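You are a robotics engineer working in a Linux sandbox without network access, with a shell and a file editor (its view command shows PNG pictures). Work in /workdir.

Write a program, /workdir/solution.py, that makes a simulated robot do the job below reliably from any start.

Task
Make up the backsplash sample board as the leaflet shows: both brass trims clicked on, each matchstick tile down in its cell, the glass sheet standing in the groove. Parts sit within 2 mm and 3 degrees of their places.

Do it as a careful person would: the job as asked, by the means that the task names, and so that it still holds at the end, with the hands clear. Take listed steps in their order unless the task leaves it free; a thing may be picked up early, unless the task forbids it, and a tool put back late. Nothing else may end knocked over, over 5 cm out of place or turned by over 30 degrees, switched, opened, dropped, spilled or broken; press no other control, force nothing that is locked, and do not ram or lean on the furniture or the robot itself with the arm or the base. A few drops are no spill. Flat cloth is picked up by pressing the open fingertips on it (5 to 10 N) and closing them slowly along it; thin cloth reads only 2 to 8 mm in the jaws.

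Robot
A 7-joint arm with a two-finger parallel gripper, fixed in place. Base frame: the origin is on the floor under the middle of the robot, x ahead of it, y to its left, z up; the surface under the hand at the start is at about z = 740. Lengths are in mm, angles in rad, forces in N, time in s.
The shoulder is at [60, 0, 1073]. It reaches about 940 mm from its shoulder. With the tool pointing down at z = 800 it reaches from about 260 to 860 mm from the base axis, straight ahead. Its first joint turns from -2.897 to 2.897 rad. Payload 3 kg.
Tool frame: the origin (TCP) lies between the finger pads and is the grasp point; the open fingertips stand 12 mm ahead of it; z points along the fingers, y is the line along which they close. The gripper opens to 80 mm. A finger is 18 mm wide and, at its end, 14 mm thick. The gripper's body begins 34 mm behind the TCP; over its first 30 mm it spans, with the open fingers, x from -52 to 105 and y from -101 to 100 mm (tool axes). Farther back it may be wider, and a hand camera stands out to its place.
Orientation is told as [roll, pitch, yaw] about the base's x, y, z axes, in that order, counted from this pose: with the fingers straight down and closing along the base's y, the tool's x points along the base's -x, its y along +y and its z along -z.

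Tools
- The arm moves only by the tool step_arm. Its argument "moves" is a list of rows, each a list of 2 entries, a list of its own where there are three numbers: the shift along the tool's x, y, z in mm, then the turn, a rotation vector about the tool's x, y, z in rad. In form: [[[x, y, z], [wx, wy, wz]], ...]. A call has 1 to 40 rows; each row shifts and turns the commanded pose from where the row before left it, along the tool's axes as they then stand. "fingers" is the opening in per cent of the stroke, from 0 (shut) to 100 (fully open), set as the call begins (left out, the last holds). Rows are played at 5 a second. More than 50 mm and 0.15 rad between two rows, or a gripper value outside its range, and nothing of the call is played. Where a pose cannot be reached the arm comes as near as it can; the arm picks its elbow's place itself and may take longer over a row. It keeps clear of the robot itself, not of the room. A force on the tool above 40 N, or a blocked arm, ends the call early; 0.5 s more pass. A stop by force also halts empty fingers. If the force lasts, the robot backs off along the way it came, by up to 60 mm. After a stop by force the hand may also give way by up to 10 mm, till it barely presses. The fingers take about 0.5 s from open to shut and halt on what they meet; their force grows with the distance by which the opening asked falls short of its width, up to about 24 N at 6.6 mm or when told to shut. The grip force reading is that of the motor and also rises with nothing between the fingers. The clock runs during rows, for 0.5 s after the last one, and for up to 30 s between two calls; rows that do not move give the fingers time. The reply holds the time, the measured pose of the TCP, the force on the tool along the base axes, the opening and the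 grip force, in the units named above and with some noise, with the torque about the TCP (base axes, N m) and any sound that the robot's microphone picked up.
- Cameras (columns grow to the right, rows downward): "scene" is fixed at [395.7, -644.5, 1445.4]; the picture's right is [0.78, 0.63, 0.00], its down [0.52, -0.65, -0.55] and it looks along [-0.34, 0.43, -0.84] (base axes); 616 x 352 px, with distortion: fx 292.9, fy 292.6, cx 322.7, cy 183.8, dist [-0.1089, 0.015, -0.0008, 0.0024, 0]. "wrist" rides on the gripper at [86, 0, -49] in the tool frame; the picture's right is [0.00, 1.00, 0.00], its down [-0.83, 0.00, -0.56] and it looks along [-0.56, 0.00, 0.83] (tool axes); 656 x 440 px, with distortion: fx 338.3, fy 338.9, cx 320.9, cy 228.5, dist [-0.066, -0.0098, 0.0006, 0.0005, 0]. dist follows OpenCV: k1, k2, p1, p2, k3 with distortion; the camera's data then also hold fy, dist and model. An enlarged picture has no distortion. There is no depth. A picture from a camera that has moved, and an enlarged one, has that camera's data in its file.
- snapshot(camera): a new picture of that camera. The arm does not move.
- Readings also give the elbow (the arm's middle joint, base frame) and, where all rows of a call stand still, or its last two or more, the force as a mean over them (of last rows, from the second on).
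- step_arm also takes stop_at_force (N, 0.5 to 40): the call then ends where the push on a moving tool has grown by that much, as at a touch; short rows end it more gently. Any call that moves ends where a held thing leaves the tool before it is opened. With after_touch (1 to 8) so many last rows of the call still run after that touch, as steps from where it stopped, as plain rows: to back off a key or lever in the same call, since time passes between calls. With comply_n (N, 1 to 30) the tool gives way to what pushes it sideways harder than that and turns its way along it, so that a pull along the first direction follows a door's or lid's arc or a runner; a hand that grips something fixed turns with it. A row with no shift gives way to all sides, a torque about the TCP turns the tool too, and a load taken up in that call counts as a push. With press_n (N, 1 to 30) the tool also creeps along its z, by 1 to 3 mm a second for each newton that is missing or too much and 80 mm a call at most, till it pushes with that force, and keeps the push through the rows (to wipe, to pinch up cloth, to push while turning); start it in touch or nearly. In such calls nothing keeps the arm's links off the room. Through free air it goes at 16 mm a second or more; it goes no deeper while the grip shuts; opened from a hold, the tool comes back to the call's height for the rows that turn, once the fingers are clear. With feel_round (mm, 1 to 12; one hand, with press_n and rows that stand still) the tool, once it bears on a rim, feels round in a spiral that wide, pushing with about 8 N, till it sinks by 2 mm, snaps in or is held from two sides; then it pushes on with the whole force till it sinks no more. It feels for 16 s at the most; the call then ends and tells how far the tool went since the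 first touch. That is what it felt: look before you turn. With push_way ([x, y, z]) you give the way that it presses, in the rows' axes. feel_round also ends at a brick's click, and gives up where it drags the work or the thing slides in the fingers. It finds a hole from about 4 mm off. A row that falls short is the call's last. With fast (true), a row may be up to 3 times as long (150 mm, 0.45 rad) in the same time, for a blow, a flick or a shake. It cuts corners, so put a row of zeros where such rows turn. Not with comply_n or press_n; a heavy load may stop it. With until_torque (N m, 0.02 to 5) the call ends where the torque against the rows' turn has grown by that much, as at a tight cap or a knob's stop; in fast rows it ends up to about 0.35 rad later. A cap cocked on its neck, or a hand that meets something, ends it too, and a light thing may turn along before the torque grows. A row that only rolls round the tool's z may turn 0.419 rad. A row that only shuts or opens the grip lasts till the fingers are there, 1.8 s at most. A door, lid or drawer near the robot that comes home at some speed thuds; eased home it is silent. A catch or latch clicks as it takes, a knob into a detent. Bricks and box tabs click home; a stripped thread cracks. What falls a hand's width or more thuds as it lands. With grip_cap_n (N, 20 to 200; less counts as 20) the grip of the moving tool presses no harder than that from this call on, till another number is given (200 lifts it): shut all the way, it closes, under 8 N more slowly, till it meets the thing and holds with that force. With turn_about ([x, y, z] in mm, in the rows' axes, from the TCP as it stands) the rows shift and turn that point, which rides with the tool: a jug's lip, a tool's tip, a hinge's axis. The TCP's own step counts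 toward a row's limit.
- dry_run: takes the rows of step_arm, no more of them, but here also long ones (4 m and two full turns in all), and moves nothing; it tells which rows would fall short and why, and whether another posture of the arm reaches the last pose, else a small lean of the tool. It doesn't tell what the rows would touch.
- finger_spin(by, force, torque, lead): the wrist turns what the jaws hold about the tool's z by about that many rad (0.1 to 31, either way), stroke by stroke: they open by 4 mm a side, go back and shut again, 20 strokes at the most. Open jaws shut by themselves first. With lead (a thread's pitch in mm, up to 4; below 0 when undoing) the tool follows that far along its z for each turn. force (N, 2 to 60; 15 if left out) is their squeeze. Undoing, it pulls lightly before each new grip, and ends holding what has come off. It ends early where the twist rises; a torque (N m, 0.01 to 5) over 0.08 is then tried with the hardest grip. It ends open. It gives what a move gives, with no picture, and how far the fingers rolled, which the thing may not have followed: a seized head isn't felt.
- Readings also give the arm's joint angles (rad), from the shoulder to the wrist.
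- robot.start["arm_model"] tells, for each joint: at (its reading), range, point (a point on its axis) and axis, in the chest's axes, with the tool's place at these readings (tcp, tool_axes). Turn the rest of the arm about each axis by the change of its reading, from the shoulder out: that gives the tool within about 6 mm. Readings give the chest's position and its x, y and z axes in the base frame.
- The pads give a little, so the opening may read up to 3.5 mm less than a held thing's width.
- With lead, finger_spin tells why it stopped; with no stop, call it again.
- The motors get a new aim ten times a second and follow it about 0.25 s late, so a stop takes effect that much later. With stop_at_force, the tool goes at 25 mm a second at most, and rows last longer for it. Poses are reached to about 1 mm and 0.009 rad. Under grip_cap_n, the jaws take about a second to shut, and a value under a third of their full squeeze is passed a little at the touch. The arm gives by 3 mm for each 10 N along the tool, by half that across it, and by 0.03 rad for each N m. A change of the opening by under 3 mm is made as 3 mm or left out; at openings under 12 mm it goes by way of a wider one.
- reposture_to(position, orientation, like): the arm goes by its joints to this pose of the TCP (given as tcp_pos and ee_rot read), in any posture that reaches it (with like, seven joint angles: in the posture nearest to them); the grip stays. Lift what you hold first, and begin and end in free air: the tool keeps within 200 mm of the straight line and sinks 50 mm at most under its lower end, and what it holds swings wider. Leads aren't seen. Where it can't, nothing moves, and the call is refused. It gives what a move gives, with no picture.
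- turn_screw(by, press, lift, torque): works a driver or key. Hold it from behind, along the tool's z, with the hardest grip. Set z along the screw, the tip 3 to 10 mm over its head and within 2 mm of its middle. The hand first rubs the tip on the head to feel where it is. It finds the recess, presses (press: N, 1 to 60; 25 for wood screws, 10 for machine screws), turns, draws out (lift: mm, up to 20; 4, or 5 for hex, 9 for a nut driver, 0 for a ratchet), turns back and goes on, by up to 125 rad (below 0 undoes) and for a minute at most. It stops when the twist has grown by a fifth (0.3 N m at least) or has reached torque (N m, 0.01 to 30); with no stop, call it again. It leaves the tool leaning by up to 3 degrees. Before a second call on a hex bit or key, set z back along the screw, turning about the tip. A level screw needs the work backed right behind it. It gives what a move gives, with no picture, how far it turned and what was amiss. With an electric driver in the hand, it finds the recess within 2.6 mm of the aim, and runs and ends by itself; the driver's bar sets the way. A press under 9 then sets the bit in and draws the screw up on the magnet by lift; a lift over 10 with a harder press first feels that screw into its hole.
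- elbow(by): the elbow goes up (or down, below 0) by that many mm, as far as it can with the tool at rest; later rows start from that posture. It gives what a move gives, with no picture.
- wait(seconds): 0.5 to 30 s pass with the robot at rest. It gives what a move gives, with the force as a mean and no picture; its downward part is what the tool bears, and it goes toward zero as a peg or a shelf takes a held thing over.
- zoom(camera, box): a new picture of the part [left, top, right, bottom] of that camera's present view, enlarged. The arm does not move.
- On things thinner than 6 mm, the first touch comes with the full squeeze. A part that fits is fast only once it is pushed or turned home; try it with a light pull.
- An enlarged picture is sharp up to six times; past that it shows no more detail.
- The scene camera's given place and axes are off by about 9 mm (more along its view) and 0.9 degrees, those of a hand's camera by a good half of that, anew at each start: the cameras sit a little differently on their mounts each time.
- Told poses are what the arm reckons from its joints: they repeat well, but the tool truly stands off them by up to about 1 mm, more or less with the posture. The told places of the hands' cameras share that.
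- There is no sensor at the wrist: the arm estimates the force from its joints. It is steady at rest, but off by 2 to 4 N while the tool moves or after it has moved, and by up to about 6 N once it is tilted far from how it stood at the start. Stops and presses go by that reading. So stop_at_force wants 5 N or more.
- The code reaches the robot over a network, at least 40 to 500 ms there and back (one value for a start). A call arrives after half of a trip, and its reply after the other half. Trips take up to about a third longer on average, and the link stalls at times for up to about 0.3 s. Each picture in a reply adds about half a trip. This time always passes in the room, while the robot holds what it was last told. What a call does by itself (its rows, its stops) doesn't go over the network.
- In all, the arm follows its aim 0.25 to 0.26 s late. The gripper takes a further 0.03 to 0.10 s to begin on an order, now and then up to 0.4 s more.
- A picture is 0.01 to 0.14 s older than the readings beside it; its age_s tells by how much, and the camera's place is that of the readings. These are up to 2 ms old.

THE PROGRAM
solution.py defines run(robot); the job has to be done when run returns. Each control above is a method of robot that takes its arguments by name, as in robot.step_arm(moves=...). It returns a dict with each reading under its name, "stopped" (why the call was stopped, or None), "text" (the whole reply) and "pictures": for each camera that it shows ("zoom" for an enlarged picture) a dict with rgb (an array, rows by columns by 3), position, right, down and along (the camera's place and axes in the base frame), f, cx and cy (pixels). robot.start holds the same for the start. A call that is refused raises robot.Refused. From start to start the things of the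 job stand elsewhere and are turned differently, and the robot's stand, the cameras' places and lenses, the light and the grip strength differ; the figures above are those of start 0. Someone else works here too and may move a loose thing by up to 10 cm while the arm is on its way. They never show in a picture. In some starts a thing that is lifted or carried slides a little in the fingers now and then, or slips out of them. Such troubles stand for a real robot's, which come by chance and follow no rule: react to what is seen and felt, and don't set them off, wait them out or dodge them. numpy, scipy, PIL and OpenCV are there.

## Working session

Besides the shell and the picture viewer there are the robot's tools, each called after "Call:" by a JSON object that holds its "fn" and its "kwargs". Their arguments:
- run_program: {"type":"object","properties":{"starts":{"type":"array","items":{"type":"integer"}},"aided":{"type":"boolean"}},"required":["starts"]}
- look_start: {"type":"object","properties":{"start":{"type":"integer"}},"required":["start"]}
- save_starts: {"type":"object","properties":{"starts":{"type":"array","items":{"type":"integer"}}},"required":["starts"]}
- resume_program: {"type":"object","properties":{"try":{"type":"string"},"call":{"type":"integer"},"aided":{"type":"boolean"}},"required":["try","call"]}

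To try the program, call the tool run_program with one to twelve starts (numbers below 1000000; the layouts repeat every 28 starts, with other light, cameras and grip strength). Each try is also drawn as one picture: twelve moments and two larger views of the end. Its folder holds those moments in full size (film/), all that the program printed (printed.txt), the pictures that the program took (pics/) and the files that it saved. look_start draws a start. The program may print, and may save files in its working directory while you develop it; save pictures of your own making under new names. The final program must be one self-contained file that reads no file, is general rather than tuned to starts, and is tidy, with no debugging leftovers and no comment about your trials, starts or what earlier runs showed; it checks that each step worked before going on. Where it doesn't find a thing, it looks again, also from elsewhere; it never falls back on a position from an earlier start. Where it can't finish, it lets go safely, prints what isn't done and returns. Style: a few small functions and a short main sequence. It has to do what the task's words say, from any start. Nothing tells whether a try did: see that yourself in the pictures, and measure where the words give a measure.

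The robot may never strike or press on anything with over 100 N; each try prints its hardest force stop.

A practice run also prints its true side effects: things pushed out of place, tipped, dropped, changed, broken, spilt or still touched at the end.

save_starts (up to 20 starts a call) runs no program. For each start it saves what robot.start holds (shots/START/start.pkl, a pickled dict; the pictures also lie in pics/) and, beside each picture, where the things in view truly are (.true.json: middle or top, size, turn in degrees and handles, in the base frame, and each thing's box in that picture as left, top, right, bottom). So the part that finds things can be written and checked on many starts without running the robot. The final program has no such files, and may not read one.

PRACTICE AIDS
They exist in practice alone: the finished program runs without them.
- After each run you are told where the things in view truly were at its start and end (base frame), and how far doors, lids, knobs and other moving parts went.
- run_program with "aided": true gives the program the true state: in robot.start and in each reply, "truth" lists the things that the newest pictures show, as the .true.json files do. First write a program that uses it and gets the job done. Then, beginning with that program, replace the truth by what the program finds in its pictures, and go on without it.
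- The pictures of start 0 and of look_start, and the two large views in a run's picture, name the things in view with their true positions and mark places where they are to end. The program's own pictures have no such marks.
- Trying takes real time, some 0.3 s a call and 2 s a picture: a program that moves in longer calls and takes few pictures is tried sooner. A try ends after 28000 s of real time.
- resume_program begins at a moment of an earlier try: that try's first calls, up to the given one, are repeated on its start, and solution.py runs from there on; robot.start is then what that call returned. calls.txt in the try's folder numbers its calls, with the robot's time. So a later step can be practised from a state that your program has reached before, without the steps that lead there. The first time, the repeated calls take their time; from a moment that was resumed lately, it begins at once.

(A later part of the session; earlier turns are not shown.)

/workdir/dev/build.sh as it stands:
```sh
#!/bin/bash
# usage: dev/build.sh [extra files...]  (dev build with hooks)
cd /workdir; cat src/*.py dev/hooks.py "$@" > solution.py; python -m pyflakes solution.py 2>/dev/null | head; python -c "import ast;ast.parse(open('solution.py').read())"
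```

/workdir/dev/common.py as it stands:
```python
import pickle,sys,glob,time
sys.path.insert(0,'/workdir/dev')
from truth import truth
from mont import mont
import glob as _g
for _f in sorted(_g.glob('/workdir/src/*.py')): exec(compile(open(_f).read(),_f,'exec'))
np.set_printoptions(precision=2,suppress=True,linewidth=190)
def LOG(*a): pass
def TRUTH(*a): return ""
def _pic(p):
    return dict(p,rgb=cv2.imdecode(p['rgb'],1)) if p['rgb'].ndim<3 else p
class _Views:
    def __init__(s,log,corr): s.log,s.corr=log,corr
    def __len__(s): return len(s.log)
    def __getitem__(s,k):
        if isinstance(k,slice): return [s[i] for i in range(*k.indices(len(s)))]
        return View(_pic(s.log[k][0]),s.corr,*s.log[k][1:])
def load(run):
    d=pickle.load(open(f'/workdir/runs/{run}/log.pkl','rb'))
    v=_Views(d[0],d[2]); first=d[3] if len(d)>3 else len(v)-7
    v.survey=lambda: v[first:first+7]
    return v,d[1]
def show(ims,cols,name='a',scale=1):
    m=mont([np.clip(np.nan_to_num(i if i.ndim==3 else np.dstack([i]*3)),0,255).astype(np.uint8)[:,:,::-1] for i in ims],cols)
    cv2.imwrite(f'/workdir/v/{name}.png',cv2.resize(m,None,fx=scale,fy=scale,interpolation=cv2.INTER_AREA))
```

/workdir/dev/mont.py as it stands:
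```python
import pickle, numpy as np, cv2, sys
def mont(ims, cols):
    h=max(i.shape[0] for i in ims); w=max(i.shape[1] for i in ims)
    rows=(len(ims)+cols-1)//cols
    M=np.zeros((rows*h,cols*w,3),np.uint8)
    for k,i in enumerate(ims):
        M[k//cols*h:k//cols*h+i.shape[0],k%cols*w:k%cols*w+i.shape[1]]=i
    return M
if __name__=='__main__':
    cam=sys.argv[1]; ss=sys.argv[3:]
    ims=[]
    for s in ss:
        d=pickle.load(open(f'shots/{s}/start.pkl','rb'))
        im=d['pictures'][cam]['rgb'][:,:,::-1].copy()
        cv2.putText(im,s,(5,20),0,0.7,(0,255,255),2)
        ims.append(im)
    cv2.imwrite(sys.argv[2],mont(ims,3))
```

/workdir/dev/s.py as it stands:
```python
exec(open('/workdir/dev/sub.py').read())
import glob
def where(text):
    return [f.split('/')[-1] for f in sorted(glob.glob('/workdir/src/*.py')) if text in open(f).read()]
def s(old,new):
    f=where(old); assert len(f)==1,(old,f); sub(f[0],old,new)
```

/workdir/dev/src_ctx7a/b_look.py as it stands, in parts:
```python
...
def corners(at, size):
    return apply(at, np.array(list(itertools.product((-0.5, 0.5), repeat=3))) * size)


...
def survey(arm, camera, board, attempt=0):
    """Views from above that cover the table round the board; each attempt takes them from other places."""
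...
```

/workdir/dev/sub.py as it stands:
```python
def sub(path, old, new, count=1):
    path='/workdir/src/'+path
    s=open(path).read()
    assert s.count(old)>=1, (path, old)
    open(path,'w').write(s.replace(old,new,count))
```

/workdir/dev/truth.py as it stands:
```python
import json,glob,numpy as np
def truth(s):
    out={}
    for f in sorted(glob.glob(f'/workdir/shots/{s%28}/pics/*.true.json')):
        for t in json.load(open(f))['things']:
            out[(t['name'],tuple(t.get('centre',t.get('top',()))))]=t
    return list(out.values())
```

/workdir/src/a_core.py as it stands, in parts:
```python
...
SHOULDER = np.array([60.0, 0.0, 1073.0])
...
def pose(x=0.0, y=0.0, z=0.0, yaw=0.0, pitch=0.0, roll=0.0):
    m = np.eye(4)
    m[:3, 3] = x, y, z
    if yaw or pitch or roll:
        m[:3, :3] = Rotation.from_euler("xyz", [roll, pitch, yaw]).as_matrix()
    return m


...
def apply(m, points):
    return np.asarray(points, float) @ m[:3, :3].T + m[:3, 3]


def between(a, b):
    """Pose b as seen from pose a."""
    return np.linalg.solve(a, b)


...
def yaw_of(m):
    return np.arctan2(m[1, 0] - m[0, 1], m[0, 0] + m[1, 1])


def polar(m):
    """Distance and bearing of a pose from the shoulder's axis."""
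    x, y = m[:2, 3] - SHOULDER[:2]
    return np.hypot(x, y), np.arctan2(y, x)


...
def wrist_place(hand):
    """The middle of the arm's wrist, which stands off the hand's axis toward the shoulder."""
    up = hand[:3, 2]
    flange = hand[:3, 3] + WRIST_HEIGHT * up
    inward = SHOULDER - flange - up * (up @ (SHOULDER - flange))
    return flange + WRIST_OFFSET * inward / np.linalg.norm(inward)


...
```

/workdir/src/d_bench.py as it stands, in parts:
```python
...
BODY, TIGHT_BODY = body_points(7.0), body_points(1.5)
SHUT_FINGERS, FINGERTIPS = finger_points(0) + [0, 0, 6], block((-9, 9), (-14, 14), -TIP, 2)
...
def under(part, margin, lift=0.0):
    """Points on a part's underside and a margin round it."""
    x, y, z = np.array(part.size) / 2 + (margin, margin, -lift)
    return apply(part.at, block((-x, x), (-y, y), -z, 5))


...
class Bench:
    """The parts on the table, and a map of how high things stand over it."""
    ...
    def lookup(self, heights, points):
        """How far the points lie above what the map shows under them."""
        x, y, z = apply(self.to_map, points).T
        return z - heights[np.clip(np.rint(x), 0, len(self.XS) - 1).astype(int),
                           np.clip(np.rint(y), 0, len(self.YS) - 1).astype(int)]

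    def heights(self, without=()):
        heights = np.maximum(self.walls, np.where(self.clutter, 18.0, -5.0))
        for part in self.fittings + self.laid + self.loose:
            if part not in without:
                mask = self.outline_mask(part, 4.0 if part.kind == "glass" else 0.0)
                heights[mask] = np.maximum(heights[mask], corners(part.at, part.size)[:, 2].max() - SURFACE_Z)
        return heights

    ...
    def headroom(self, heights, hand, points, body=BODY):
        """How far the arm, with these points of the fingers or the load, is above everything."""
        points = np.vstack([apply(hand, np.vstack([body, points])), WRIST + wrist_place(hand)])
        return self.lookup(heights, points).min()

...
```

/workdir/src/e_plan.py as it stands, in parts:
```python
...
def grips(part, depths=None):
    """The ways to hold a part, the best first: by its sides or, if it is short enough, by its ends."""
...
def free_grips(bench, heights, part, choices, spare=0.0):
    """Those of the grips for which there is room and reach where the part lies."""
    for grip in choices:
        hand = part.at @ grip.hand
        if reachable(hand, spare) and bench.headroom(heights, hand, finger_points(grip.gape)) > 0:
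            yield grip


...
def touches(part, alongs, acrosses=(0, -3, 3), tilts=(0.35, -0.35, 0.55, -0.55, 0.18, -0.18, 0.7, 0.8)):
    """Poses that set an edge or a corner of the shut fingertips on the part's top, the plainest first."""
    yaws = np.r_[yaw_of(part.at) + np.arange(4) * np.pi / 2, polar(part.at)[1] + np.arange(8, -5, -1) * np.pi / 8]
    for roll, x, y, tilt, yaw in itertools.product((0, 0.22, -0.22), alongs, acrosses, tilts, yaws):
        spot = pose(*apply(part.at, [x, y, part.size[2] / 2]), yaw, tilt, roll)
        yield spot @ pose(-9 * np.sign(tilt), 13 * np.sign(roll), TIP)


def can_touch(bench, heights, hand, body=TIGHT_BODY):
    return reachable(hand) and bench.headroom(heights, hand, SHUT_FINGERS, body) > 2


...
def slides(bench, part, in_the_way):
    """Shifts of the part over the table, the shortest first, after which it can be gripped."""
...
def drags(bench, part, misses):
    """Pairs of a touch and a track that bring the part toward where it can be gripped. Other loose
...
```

View /workdir/v/a.png

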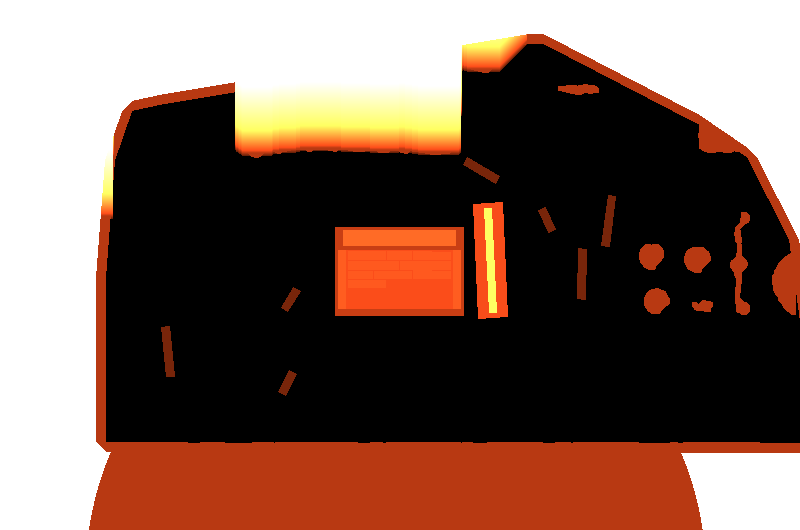

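```bash
cd /workdir; python dev/ev.py 033_start45:11 60 | grep -v fallen | tail -22;  python dev/ev.py 025_start17; cat > /tmp/t.py <<'EOF'
exec(open('/workdir/dev/common.py').read())
for run in ('033_start45','025_start17'):
    views,board=load(run); b=Bench(board,views.survey())
    p=[p for p in b.loose if p.kind=='white' and p.size[0]==74 and p.at[0,3]>700][0]
    b.loose=[q for q in b.loose if q is p or q.kind=='glass']
    print(run,p.at[:2,3],between(board,p.at)[:2,3],np.degrees(yaw_of(p.at)), np.degrees(yaw_of(board)))
    H=b.heights([p])
    for body in (BODY,TIGHT_BODY):
        hands=[h for h in touches(p,(0,-29,29)) if can_touch(b,H,h,body)]; print(len(hands))
    for h in hands[:30]:
        rel=between(board,h); print('  ',rel[:2,3],'yaw',round(np.degrees(yaw_of(rel))),'up',rel[:3,2],'room %.1f'%b.headroom(H,h,SHUT_FINGERS,TIGHT_BODY),'stretch %.0f'%np.linalg.norm(wrist_place(h)-SHOULDER))
    print([between(board,pose(*s)@board)[:2,3] for s in slides(b,p,[])])
    d=next(drags(b,p,0),None); print(d and d[1])
    v=views.survey()[5]
    if run=='033_start45': show([v.rgb,views[62].rgb],2)
EOF
python /tmp/t.py
```

```text
033_start45 ===== 11 white 74.0 call 248
slide [753.87 452.15 763.81] 828.19 by [-13. 7.49 -1.2 ] turn 3.14 tilt 0.18 refused 0
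touched False -4.0
slide [767.8 427.28 763.81] 826.77 by [-12.99 7.5 -1.2 ] turn 3.18 tilt 0.18 refused 0
touched True 0.12
slid [0.8, 0.5, 4.8] None
slide [735.11 488.23 764.73] 833.16 by [-25.93 15.09 -1.2 ] turn -0.03 tilt 0.35 refused 0
touched True -0.12
slid [0.0, -0.7, 4.4] None
slide [701.06 508.07 767.44] 817.98 by [-105.11 57.89 -1.2 ] turn 3.16 tilt 0.59 refused 0
touched True 0.12
slid [1.5, 1.3, 7.2] None
grip [611.66 533.11] 767.16 [0. 0.] 74.0 80.0 turn -0.47
v66 hover (([ 0.3 , -1.13, -0.03]), (1.0))
gripped 74.0 73.3 31.3 -0.74
v67 in hand [-0.16 0.14 -9.59] [-0.16 0.14 0.06] 1.0 0.39 1.0
v68 in hand [ 0.02 0.2 -9.83] [ 0.18 0.07 -0.24] 1.0 0.73 1.0
down [-0.32 1.4 -0.78] 784.0 [0.4, 1.1, 2.7] False
pressed -0.18 [-0.6, 1.7, 2.7] 2 tilt 0.0
v69 laid [-0.24 -0.13 0.29] 1.0
025_start17 0:ns4,tr,lo,sw12 4:sl 6:pf 8:pf 11:sv41,tr3,rp27 13:rp 15:sl 16:sl 18:ge
033_start45 [751.03 450.59] [ 217.82 -163.47] -75.37337328544483 45.05754116026177
2
21
   [ 209.62 -189.85] yaw 168 up [-0.18  0.04  0.98] room 10.2 stretch 710
   [ 212.21 -191.36] yaw 168 up [-0.18  0.04  0.98] room 10.2 stretch 713
   [ 230.31 -148.2 ] yaw 164 up [-0.45  0.32  0.83] room 2.3 stretch 677
   [ 237.85 -130.02] yaw -28 up [-0.4  -0.02  0.92] room 3.3 stretch 693
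   [ 227.72 -146.68] yaw 164 up [-0.45  0.32  0.83] room 9.5 stretch 674
   [ 207.11 -199.52] yaw 167 up [-0.13  0.25  0.96] room 17.3 stretch 710
   [ 209.7  -201.04] yaw 167 up [-0.13  0.25  0.96] room 17.3 stretch 713
   [ 223.15 -154.39] yaw 170 up [-0.37 -0.14  0.92] room 14.1 stretch 692
   [ 229.56 -163.19] yaw 58 up [-0.28 -0.04  0.96] room 9.7 stretch 709
   [ 232.14 -164.71] yaw 58 up [-0.28 -0.04  0.96] room 9.7 stretch 712
   [ 237.45 -129.79] yaw 153 up [-0.55  0.07  0.83] room 7.9 stretch 675
   [ 230.31 -148.2 ] yaw -16 up [-0.45  0.32  0.83] room 2.3 stretch 677
   [ 237.85 -130.02] yaw 152 up [-0.4  -0.02  0.92] room 3.3 stretch 693
   [ 227.72 -146.68] yaw -16 up [-0.45  0.32  0.83] room 9.4 stretch 674
   [ 245.21 -142.88] yaw 53 up [-0.37 -0.15  0.92] room 17.2 stretch 711
   [ 240.03 -131.31] yaw 153 up [-0.55  0.07  0.83] room 7.9 stretch 678
   [ 211.25 -179.99] yaw 169 up [-0.22 -0.18  0.96] room 17.3 stretch 712
   [ 208.66 -178.47] yaw 169 up [-0.22 -0.18  0.96] room 17.3 stretch 709
   [ 216.1  -184.52] yaw 151 up [-0.26 -0.1   0.96] room 2.4 stretch 707
   [ 213.83 -181.51] yaw 169 up [-0.22 -0.18  0.96] room 17.3 stretch 715
   [ 217.46 -189.73] yaw 124 up [-0.28  0.03  0.96] room 11.2 stretch 701
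[array([-75.01, 132.2 ]), array([-76.  , 131.64]), array([-50.31, 193.57]), array([-51.76, 193.19]), array([-56.35, 216.8 ]), array([-57.98, 216.37])]
None
025_start17 [750.73 448.59] [ 217.2  -162.59] -75.92847702983137 44.904119579520646
5
22
   [ 221.11 -162.42] yaw 168 up [-0.18  0.04  0.98] room 10.2 stretch 714
   [ 208.83 -188.86] yaw 168 up [-0.18  0.04  0.98] room 10.2 stretch 708
   [ 211.4 -190.4] yaw 168 up [-0.18  0.04  0.98] room 10.2 stretch 711
   [ 229.87 -147.43] yaw 165 up [-0.45  0.32  0.83] room 5.9 stretch 676
   [ 237.46 -129.29] yaw -29 up [-0.4  -0.02  0.92] room 3.3 stretch 692
   [ 227.29 -145.89] yaw 165 up [-0.45  0.32  0.83] room 9.5 stretch 673
   [ 239.95 -130.15] yaw -10 up [-0.37 -0.14  0.92] room 9.0 stretch 702
   [ 206.32 -198.53] yaw 167 up [-0.13  0.25  0.96] room 17.3 stretch 708
   [ 208.9  -200.07] yaw 167 up [-0.13  0.25  0.96] room 17.3 stretch 711
   [ 222.52 -153.51] yaw 170 up [-0.37 -0.14  0.92] room 14.1 stretch 690
   [ 228.93 -162.4 ] yaw 58 up [-0.28 -0.04  0.96] room 9.7 stretch 708
   [ 231.51 -163.94] yaw 58 up [-0.28 -0.04  0.96] room 9.7 stretch 711
   [ 237.06 -129.05] yaw 153 up [-0.55  0.07  0.83] room 7.9 stretch 674
   [ 229.87 -147.43] yaw -15 up [-0.45  0.32  0.83] room 5.9 stretch 676
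   [ 237.46 -129.29] yaw 151 up [-0.4  -0.02  0.92] room 3.3 stretch 692
   [ 227.29 -145.89] yaw -15 up [-0.45  0.32  0.83] room 6.3 stretch 673
   [ 239.95 -130.15] yaw 170 up [-0.37 -0.14  0.92] room 16.3 stretch 702
   [ 239.64 -130.59] yaw 153 up [-0.55  0.07  0.83] room 7.9 stretch 677
   [ 243.14 -144.46] yaw 56 up [-0.45 -0.33  0.83] room 4.2 stretch 706
   [ 210.44 -179.  ] yaw 169 up [-0.22 -0.18  0.96] room 17.3 stretch 710
   [ 213.02 -180.54] yaw 169 up [-0.22 -0.18  0.96] room 17.3 stretch 713
   [ 216.65 -188.76] yaw 124 up [-0.28  0.03  0.96] room 11.2 stretch 700
[array([-70.18, 125.74]), array([-76.  , 131.64]), array([-81.88, 146.7 ]), array([-51.76, 193.19]), array([-52.87, 209.43]), array([-57.98, 216.37]), array([-58.74, 232.7 ]), array([-131.21, -219.82]), array([-143.51, -240.43])]
[[ -0.     0.    -1.2 ]
 [-25.96  15.04  -1.2 ]]
```

View /workdir/v/a.png

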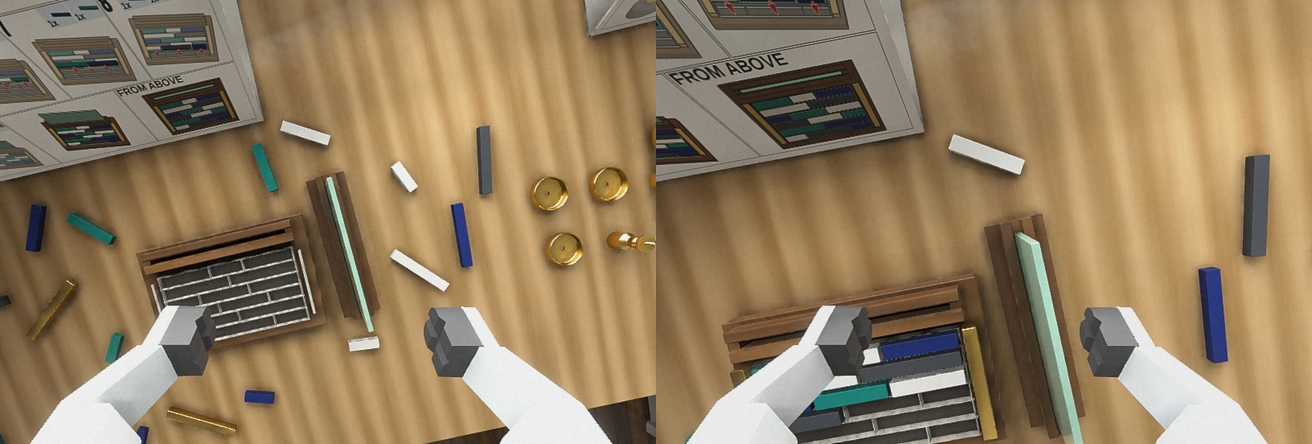

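```bash
cd /workdir; cat > /tmp/p6.py <<'EOF'
exec(open('/workdir/dev/s.py').read())
s('''def slides(bench, part, in_the_way):
''','''def slides(bench, heights, part, lanes):
''')
s('''    heights, lanes = bench.heights([part]), bench.heights([p for p in bench.loose if p not in in_the_way])
    footprint = under(part, 1.5, 1.0)
''','''    footprint = under(part, 1.5, 1.0)
''')
s('''def drags(bench, part, misses):
''','''def escapes(bench, heights, part, lanes):
    """Short shifts of a cornered part, first those that leave the most ways to touch it."""
    footprint, hands = under(part, 1.5, 1.0), list(touches(part, [0], [0]))
    shifts = [45 * np.array([np.cos(turn), np.sin(turn), 0]) for turn in np.arange(24) * np.pi / 12]
    free = [s for s in shifts if all(bench.lookup(lanes, footprint + s * k / 6).min() >= 0 for k in range(1, 7))]
    return sorted(free, key=lambda shift: -sum(can_touch(bench, heights, pose(*shift) @ hand) for hand in hands))[:5]


def drags(bench, part, misses):
''')
s('''    others = [other for other in bench.loose if other is not part]
    lanes = others, [other for other in others if other.kind == "glass"]
    for piece, in_the_way, body in itertools.product((400, 60, 30, 15), lanes, (BODY, TIGHT_BODY)):
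''','''    swept = bench.heights([other for other in bench.loose if other.kind != "glass"])
    kinds = (slides, 400), (slides, 60), (slides, 30), (escapes, 45), (slides, 15), (escapes, 15)
    for (shifts, piece), lanes, body in itertools.product(kinds, (heights, swept), (BODY, TIGHT_BODY)):
''')
s('''for shift in slides(bench, part, in_the_way) if hands else ():''','''for shift in shifts(bench, heights, part, lanes) if hands else ():''')
EOF
python /tmp/p6.py; cat > dev/t_drag.py <<'EOF'
exec(open('/workdir/dev/common.py').read())
rng=np.random.default_rng(0)
for run in sys.argv[1:]:
    views,board=load(run); b=Bench(board,views.survey())
    p=[p for p in b.loose if p.kind=='white' and p.size[0]==74 and p.at[0,3]>700][0]
    b.loose=[q for q in b.loose if q is p or q.kind=='glass']; start=p.at
    for trial in range(5):
        p.at=start@pose(*rng.normal(0,4,2)*(trial>0),0,rng.normal(0,.1)*(trial>0)); out=[]; t=time.time()
        for k in range(10):
            if any(free_grips(b,b.heights([p]),p,grips(p))): out.append('GRIP'); break
            d=next(drags(b,p,0),None)
            if d is None: out.append('NONE'); break
            p.at=pose(*d[1][-1][:2])@p.at; out.append(str(np.round(board[:2,:2].T@d[1][-1][:2])))
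        print(run,' '.join(out),'%.0fs'%(time.time()-t))
EOF
python dev/t_drag.py 033_start45 025_start17
```

```text
033_start45 [-12. -43.] [-80. -79.] GRIP 5s
033_start45 [-12. -43.] [-77. -81.] GRIP 5s
033_start45 [-12. -43.] [-85. -73.] GRIP 5s
033_start45 [-12. -43.] [-79. -79.] GRIP 5s
033_start45 [-12. -43.] [-73. -95.] GRIP 5s
025_start17 [-8. 29.] [-58. 105.] GRIP 5s
025_start17 [-12. -43.] [-81. -77.] GRIP 5s
025_start17 [-8. 29.] [-58.  96.] GRIP 4s
025_start17 [-8. 29.] [-60. 104.] GRIP 5s
025_start17 [-15.  26.] [-32. 116.] GRIP 4s
```

```bash
cd /workdir; cat > dev/t_cover.py <<'EOF'
exec(open('/workdir/dev/common.py').read())
from multiprocessing import Pool
def one(run):
    rng=np.random.default_rng(len(run)); views,board=load(run); b=Bench(board,views.survey())
    real=[q for q in b.loose if q.kind!='glass']
    b.loose=[q for q in b.loose if q.kind=='glass']; H=b.heights()
    im=np.dstack([np.clip(H*8+40,0,255),np.clip(H*2.5+12,0,255),np.clip(H,0,255)])*0.6; im=np.ascontiguousarray(im); t=time.time(); n=bad=0
    while time.time()-t<100:
        q=real[rng.integers(len(real))]; a=rng.uniform(0,6.3)
        p=replace(q,at=pose(100*np.cos(a),100*np.sin(a))@q.at@pose(yaw=rng.uniform(0,3.2)))
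        if b.lookup(H,under(p,4)).min()<0: continue
        start=replace(p); b.loose.append(p); ok=False; n+=1
        for k in range(7):
            if any(free_grips(b,H,p,grips(p))): ok=True; break
            d=next(drags(b,p,0),None)
            if d is None: break
            p.at=pose(*d[1][-1][:2])@p.at
        b.loose.remove(p); bad+=not ok
        if not ok: print(run,start.size[0],between(board,start.at)[:2,3],round(polar(start.at)[0]),k)
        o=apply(b.to_map,corners(start.at,start.size))[:,1::-1]
        cv2.fillConvexPoly(im,cv2.convexHull(o.astype(np.int32)),(255,0,255) if not ok else (0,200,0) if k==0 else (0,160,255))
    print(run,n,bad); return im[::-1,::-1]
show(Pool(2).map(one,sys.argv[1:]),2,scale=.8)
EOF
OMP_NUM_THREADS=1 python dev/t_cover.py 033_start45 041_start42 041_start83157 041_start931953
```

```text
033_start45 100.0 [ 214.87 -436.32] 918 0
033_start45 100.0 [ 213.15 -392.59] 897 0
033_start45 74.0 [ 295.99 -225.84] 915 0
033_start45 74.0 [ 193.33 -191.12] 807 0
033_start45 74.0 [ 257.89 -157.13] 863 0
033_start45 74.0 [ 249.29 -165.92] 856 1
033_start45 74.0 [ 261.39 -253.47] 890 0
033_start45 74.0 [ 252.35 -163.04] 859 0
033_start45 74.0 [ 312.94 -194.32] 924 0
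033_start45 74.0 [ 259.98 -154.63] 865 0
033_start45 74.0 [ 317.7  -168.39] 924 0
033_start45 543 11
041_start83157 100.0 [ 280.27 -485.04] 963 0
041_start83157 48.0 [201.6  560.46] 886 0
041_start83157 100.0 [ 254.26 -493.55] 947 0
041_start83157 48.0 [ 337.51 -135.43] 878 0
041_start83157 100.0 [ 286.95 -481.47] 967 0
041_start83157 100.0 [ 253.6  -493.67] 946 0
041_start83157 48.0 [ 341.52 -139.46] 883 0
041_start83157 100.0 [ 235.82 -495.14] 932 0
041_start83157 821 8
```

View /workdir/v/a.png

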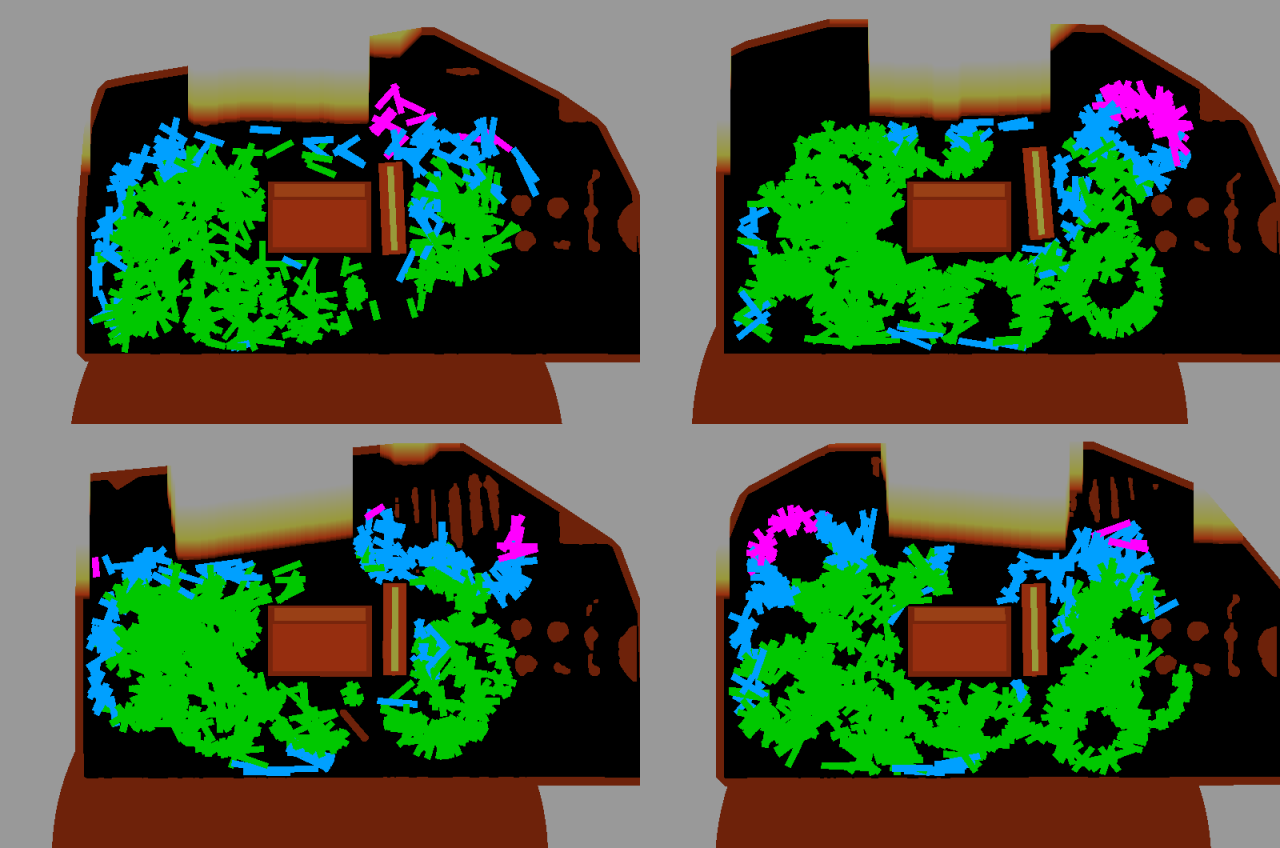

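```bash
cd /workdir; dev/build.sh; rm -rf dev/src_ctx8a; cp -r src dev/src_ctx8a; python -c "
import random
random.seed(9)
print([ (random.randrange(100,35000)*28+l) for l in (14,17,2,3,4,5,6,7,8,9,10,11,12,13,15,16,18,19,20)])"
```

```text
[852418, 687837, 492970, 257015, 344376, 14593, 623622, 925407, 853728, 151097, 615730, 77851, 698304, 313669, 832259, 778248, 291190, 311883, 439564]
```

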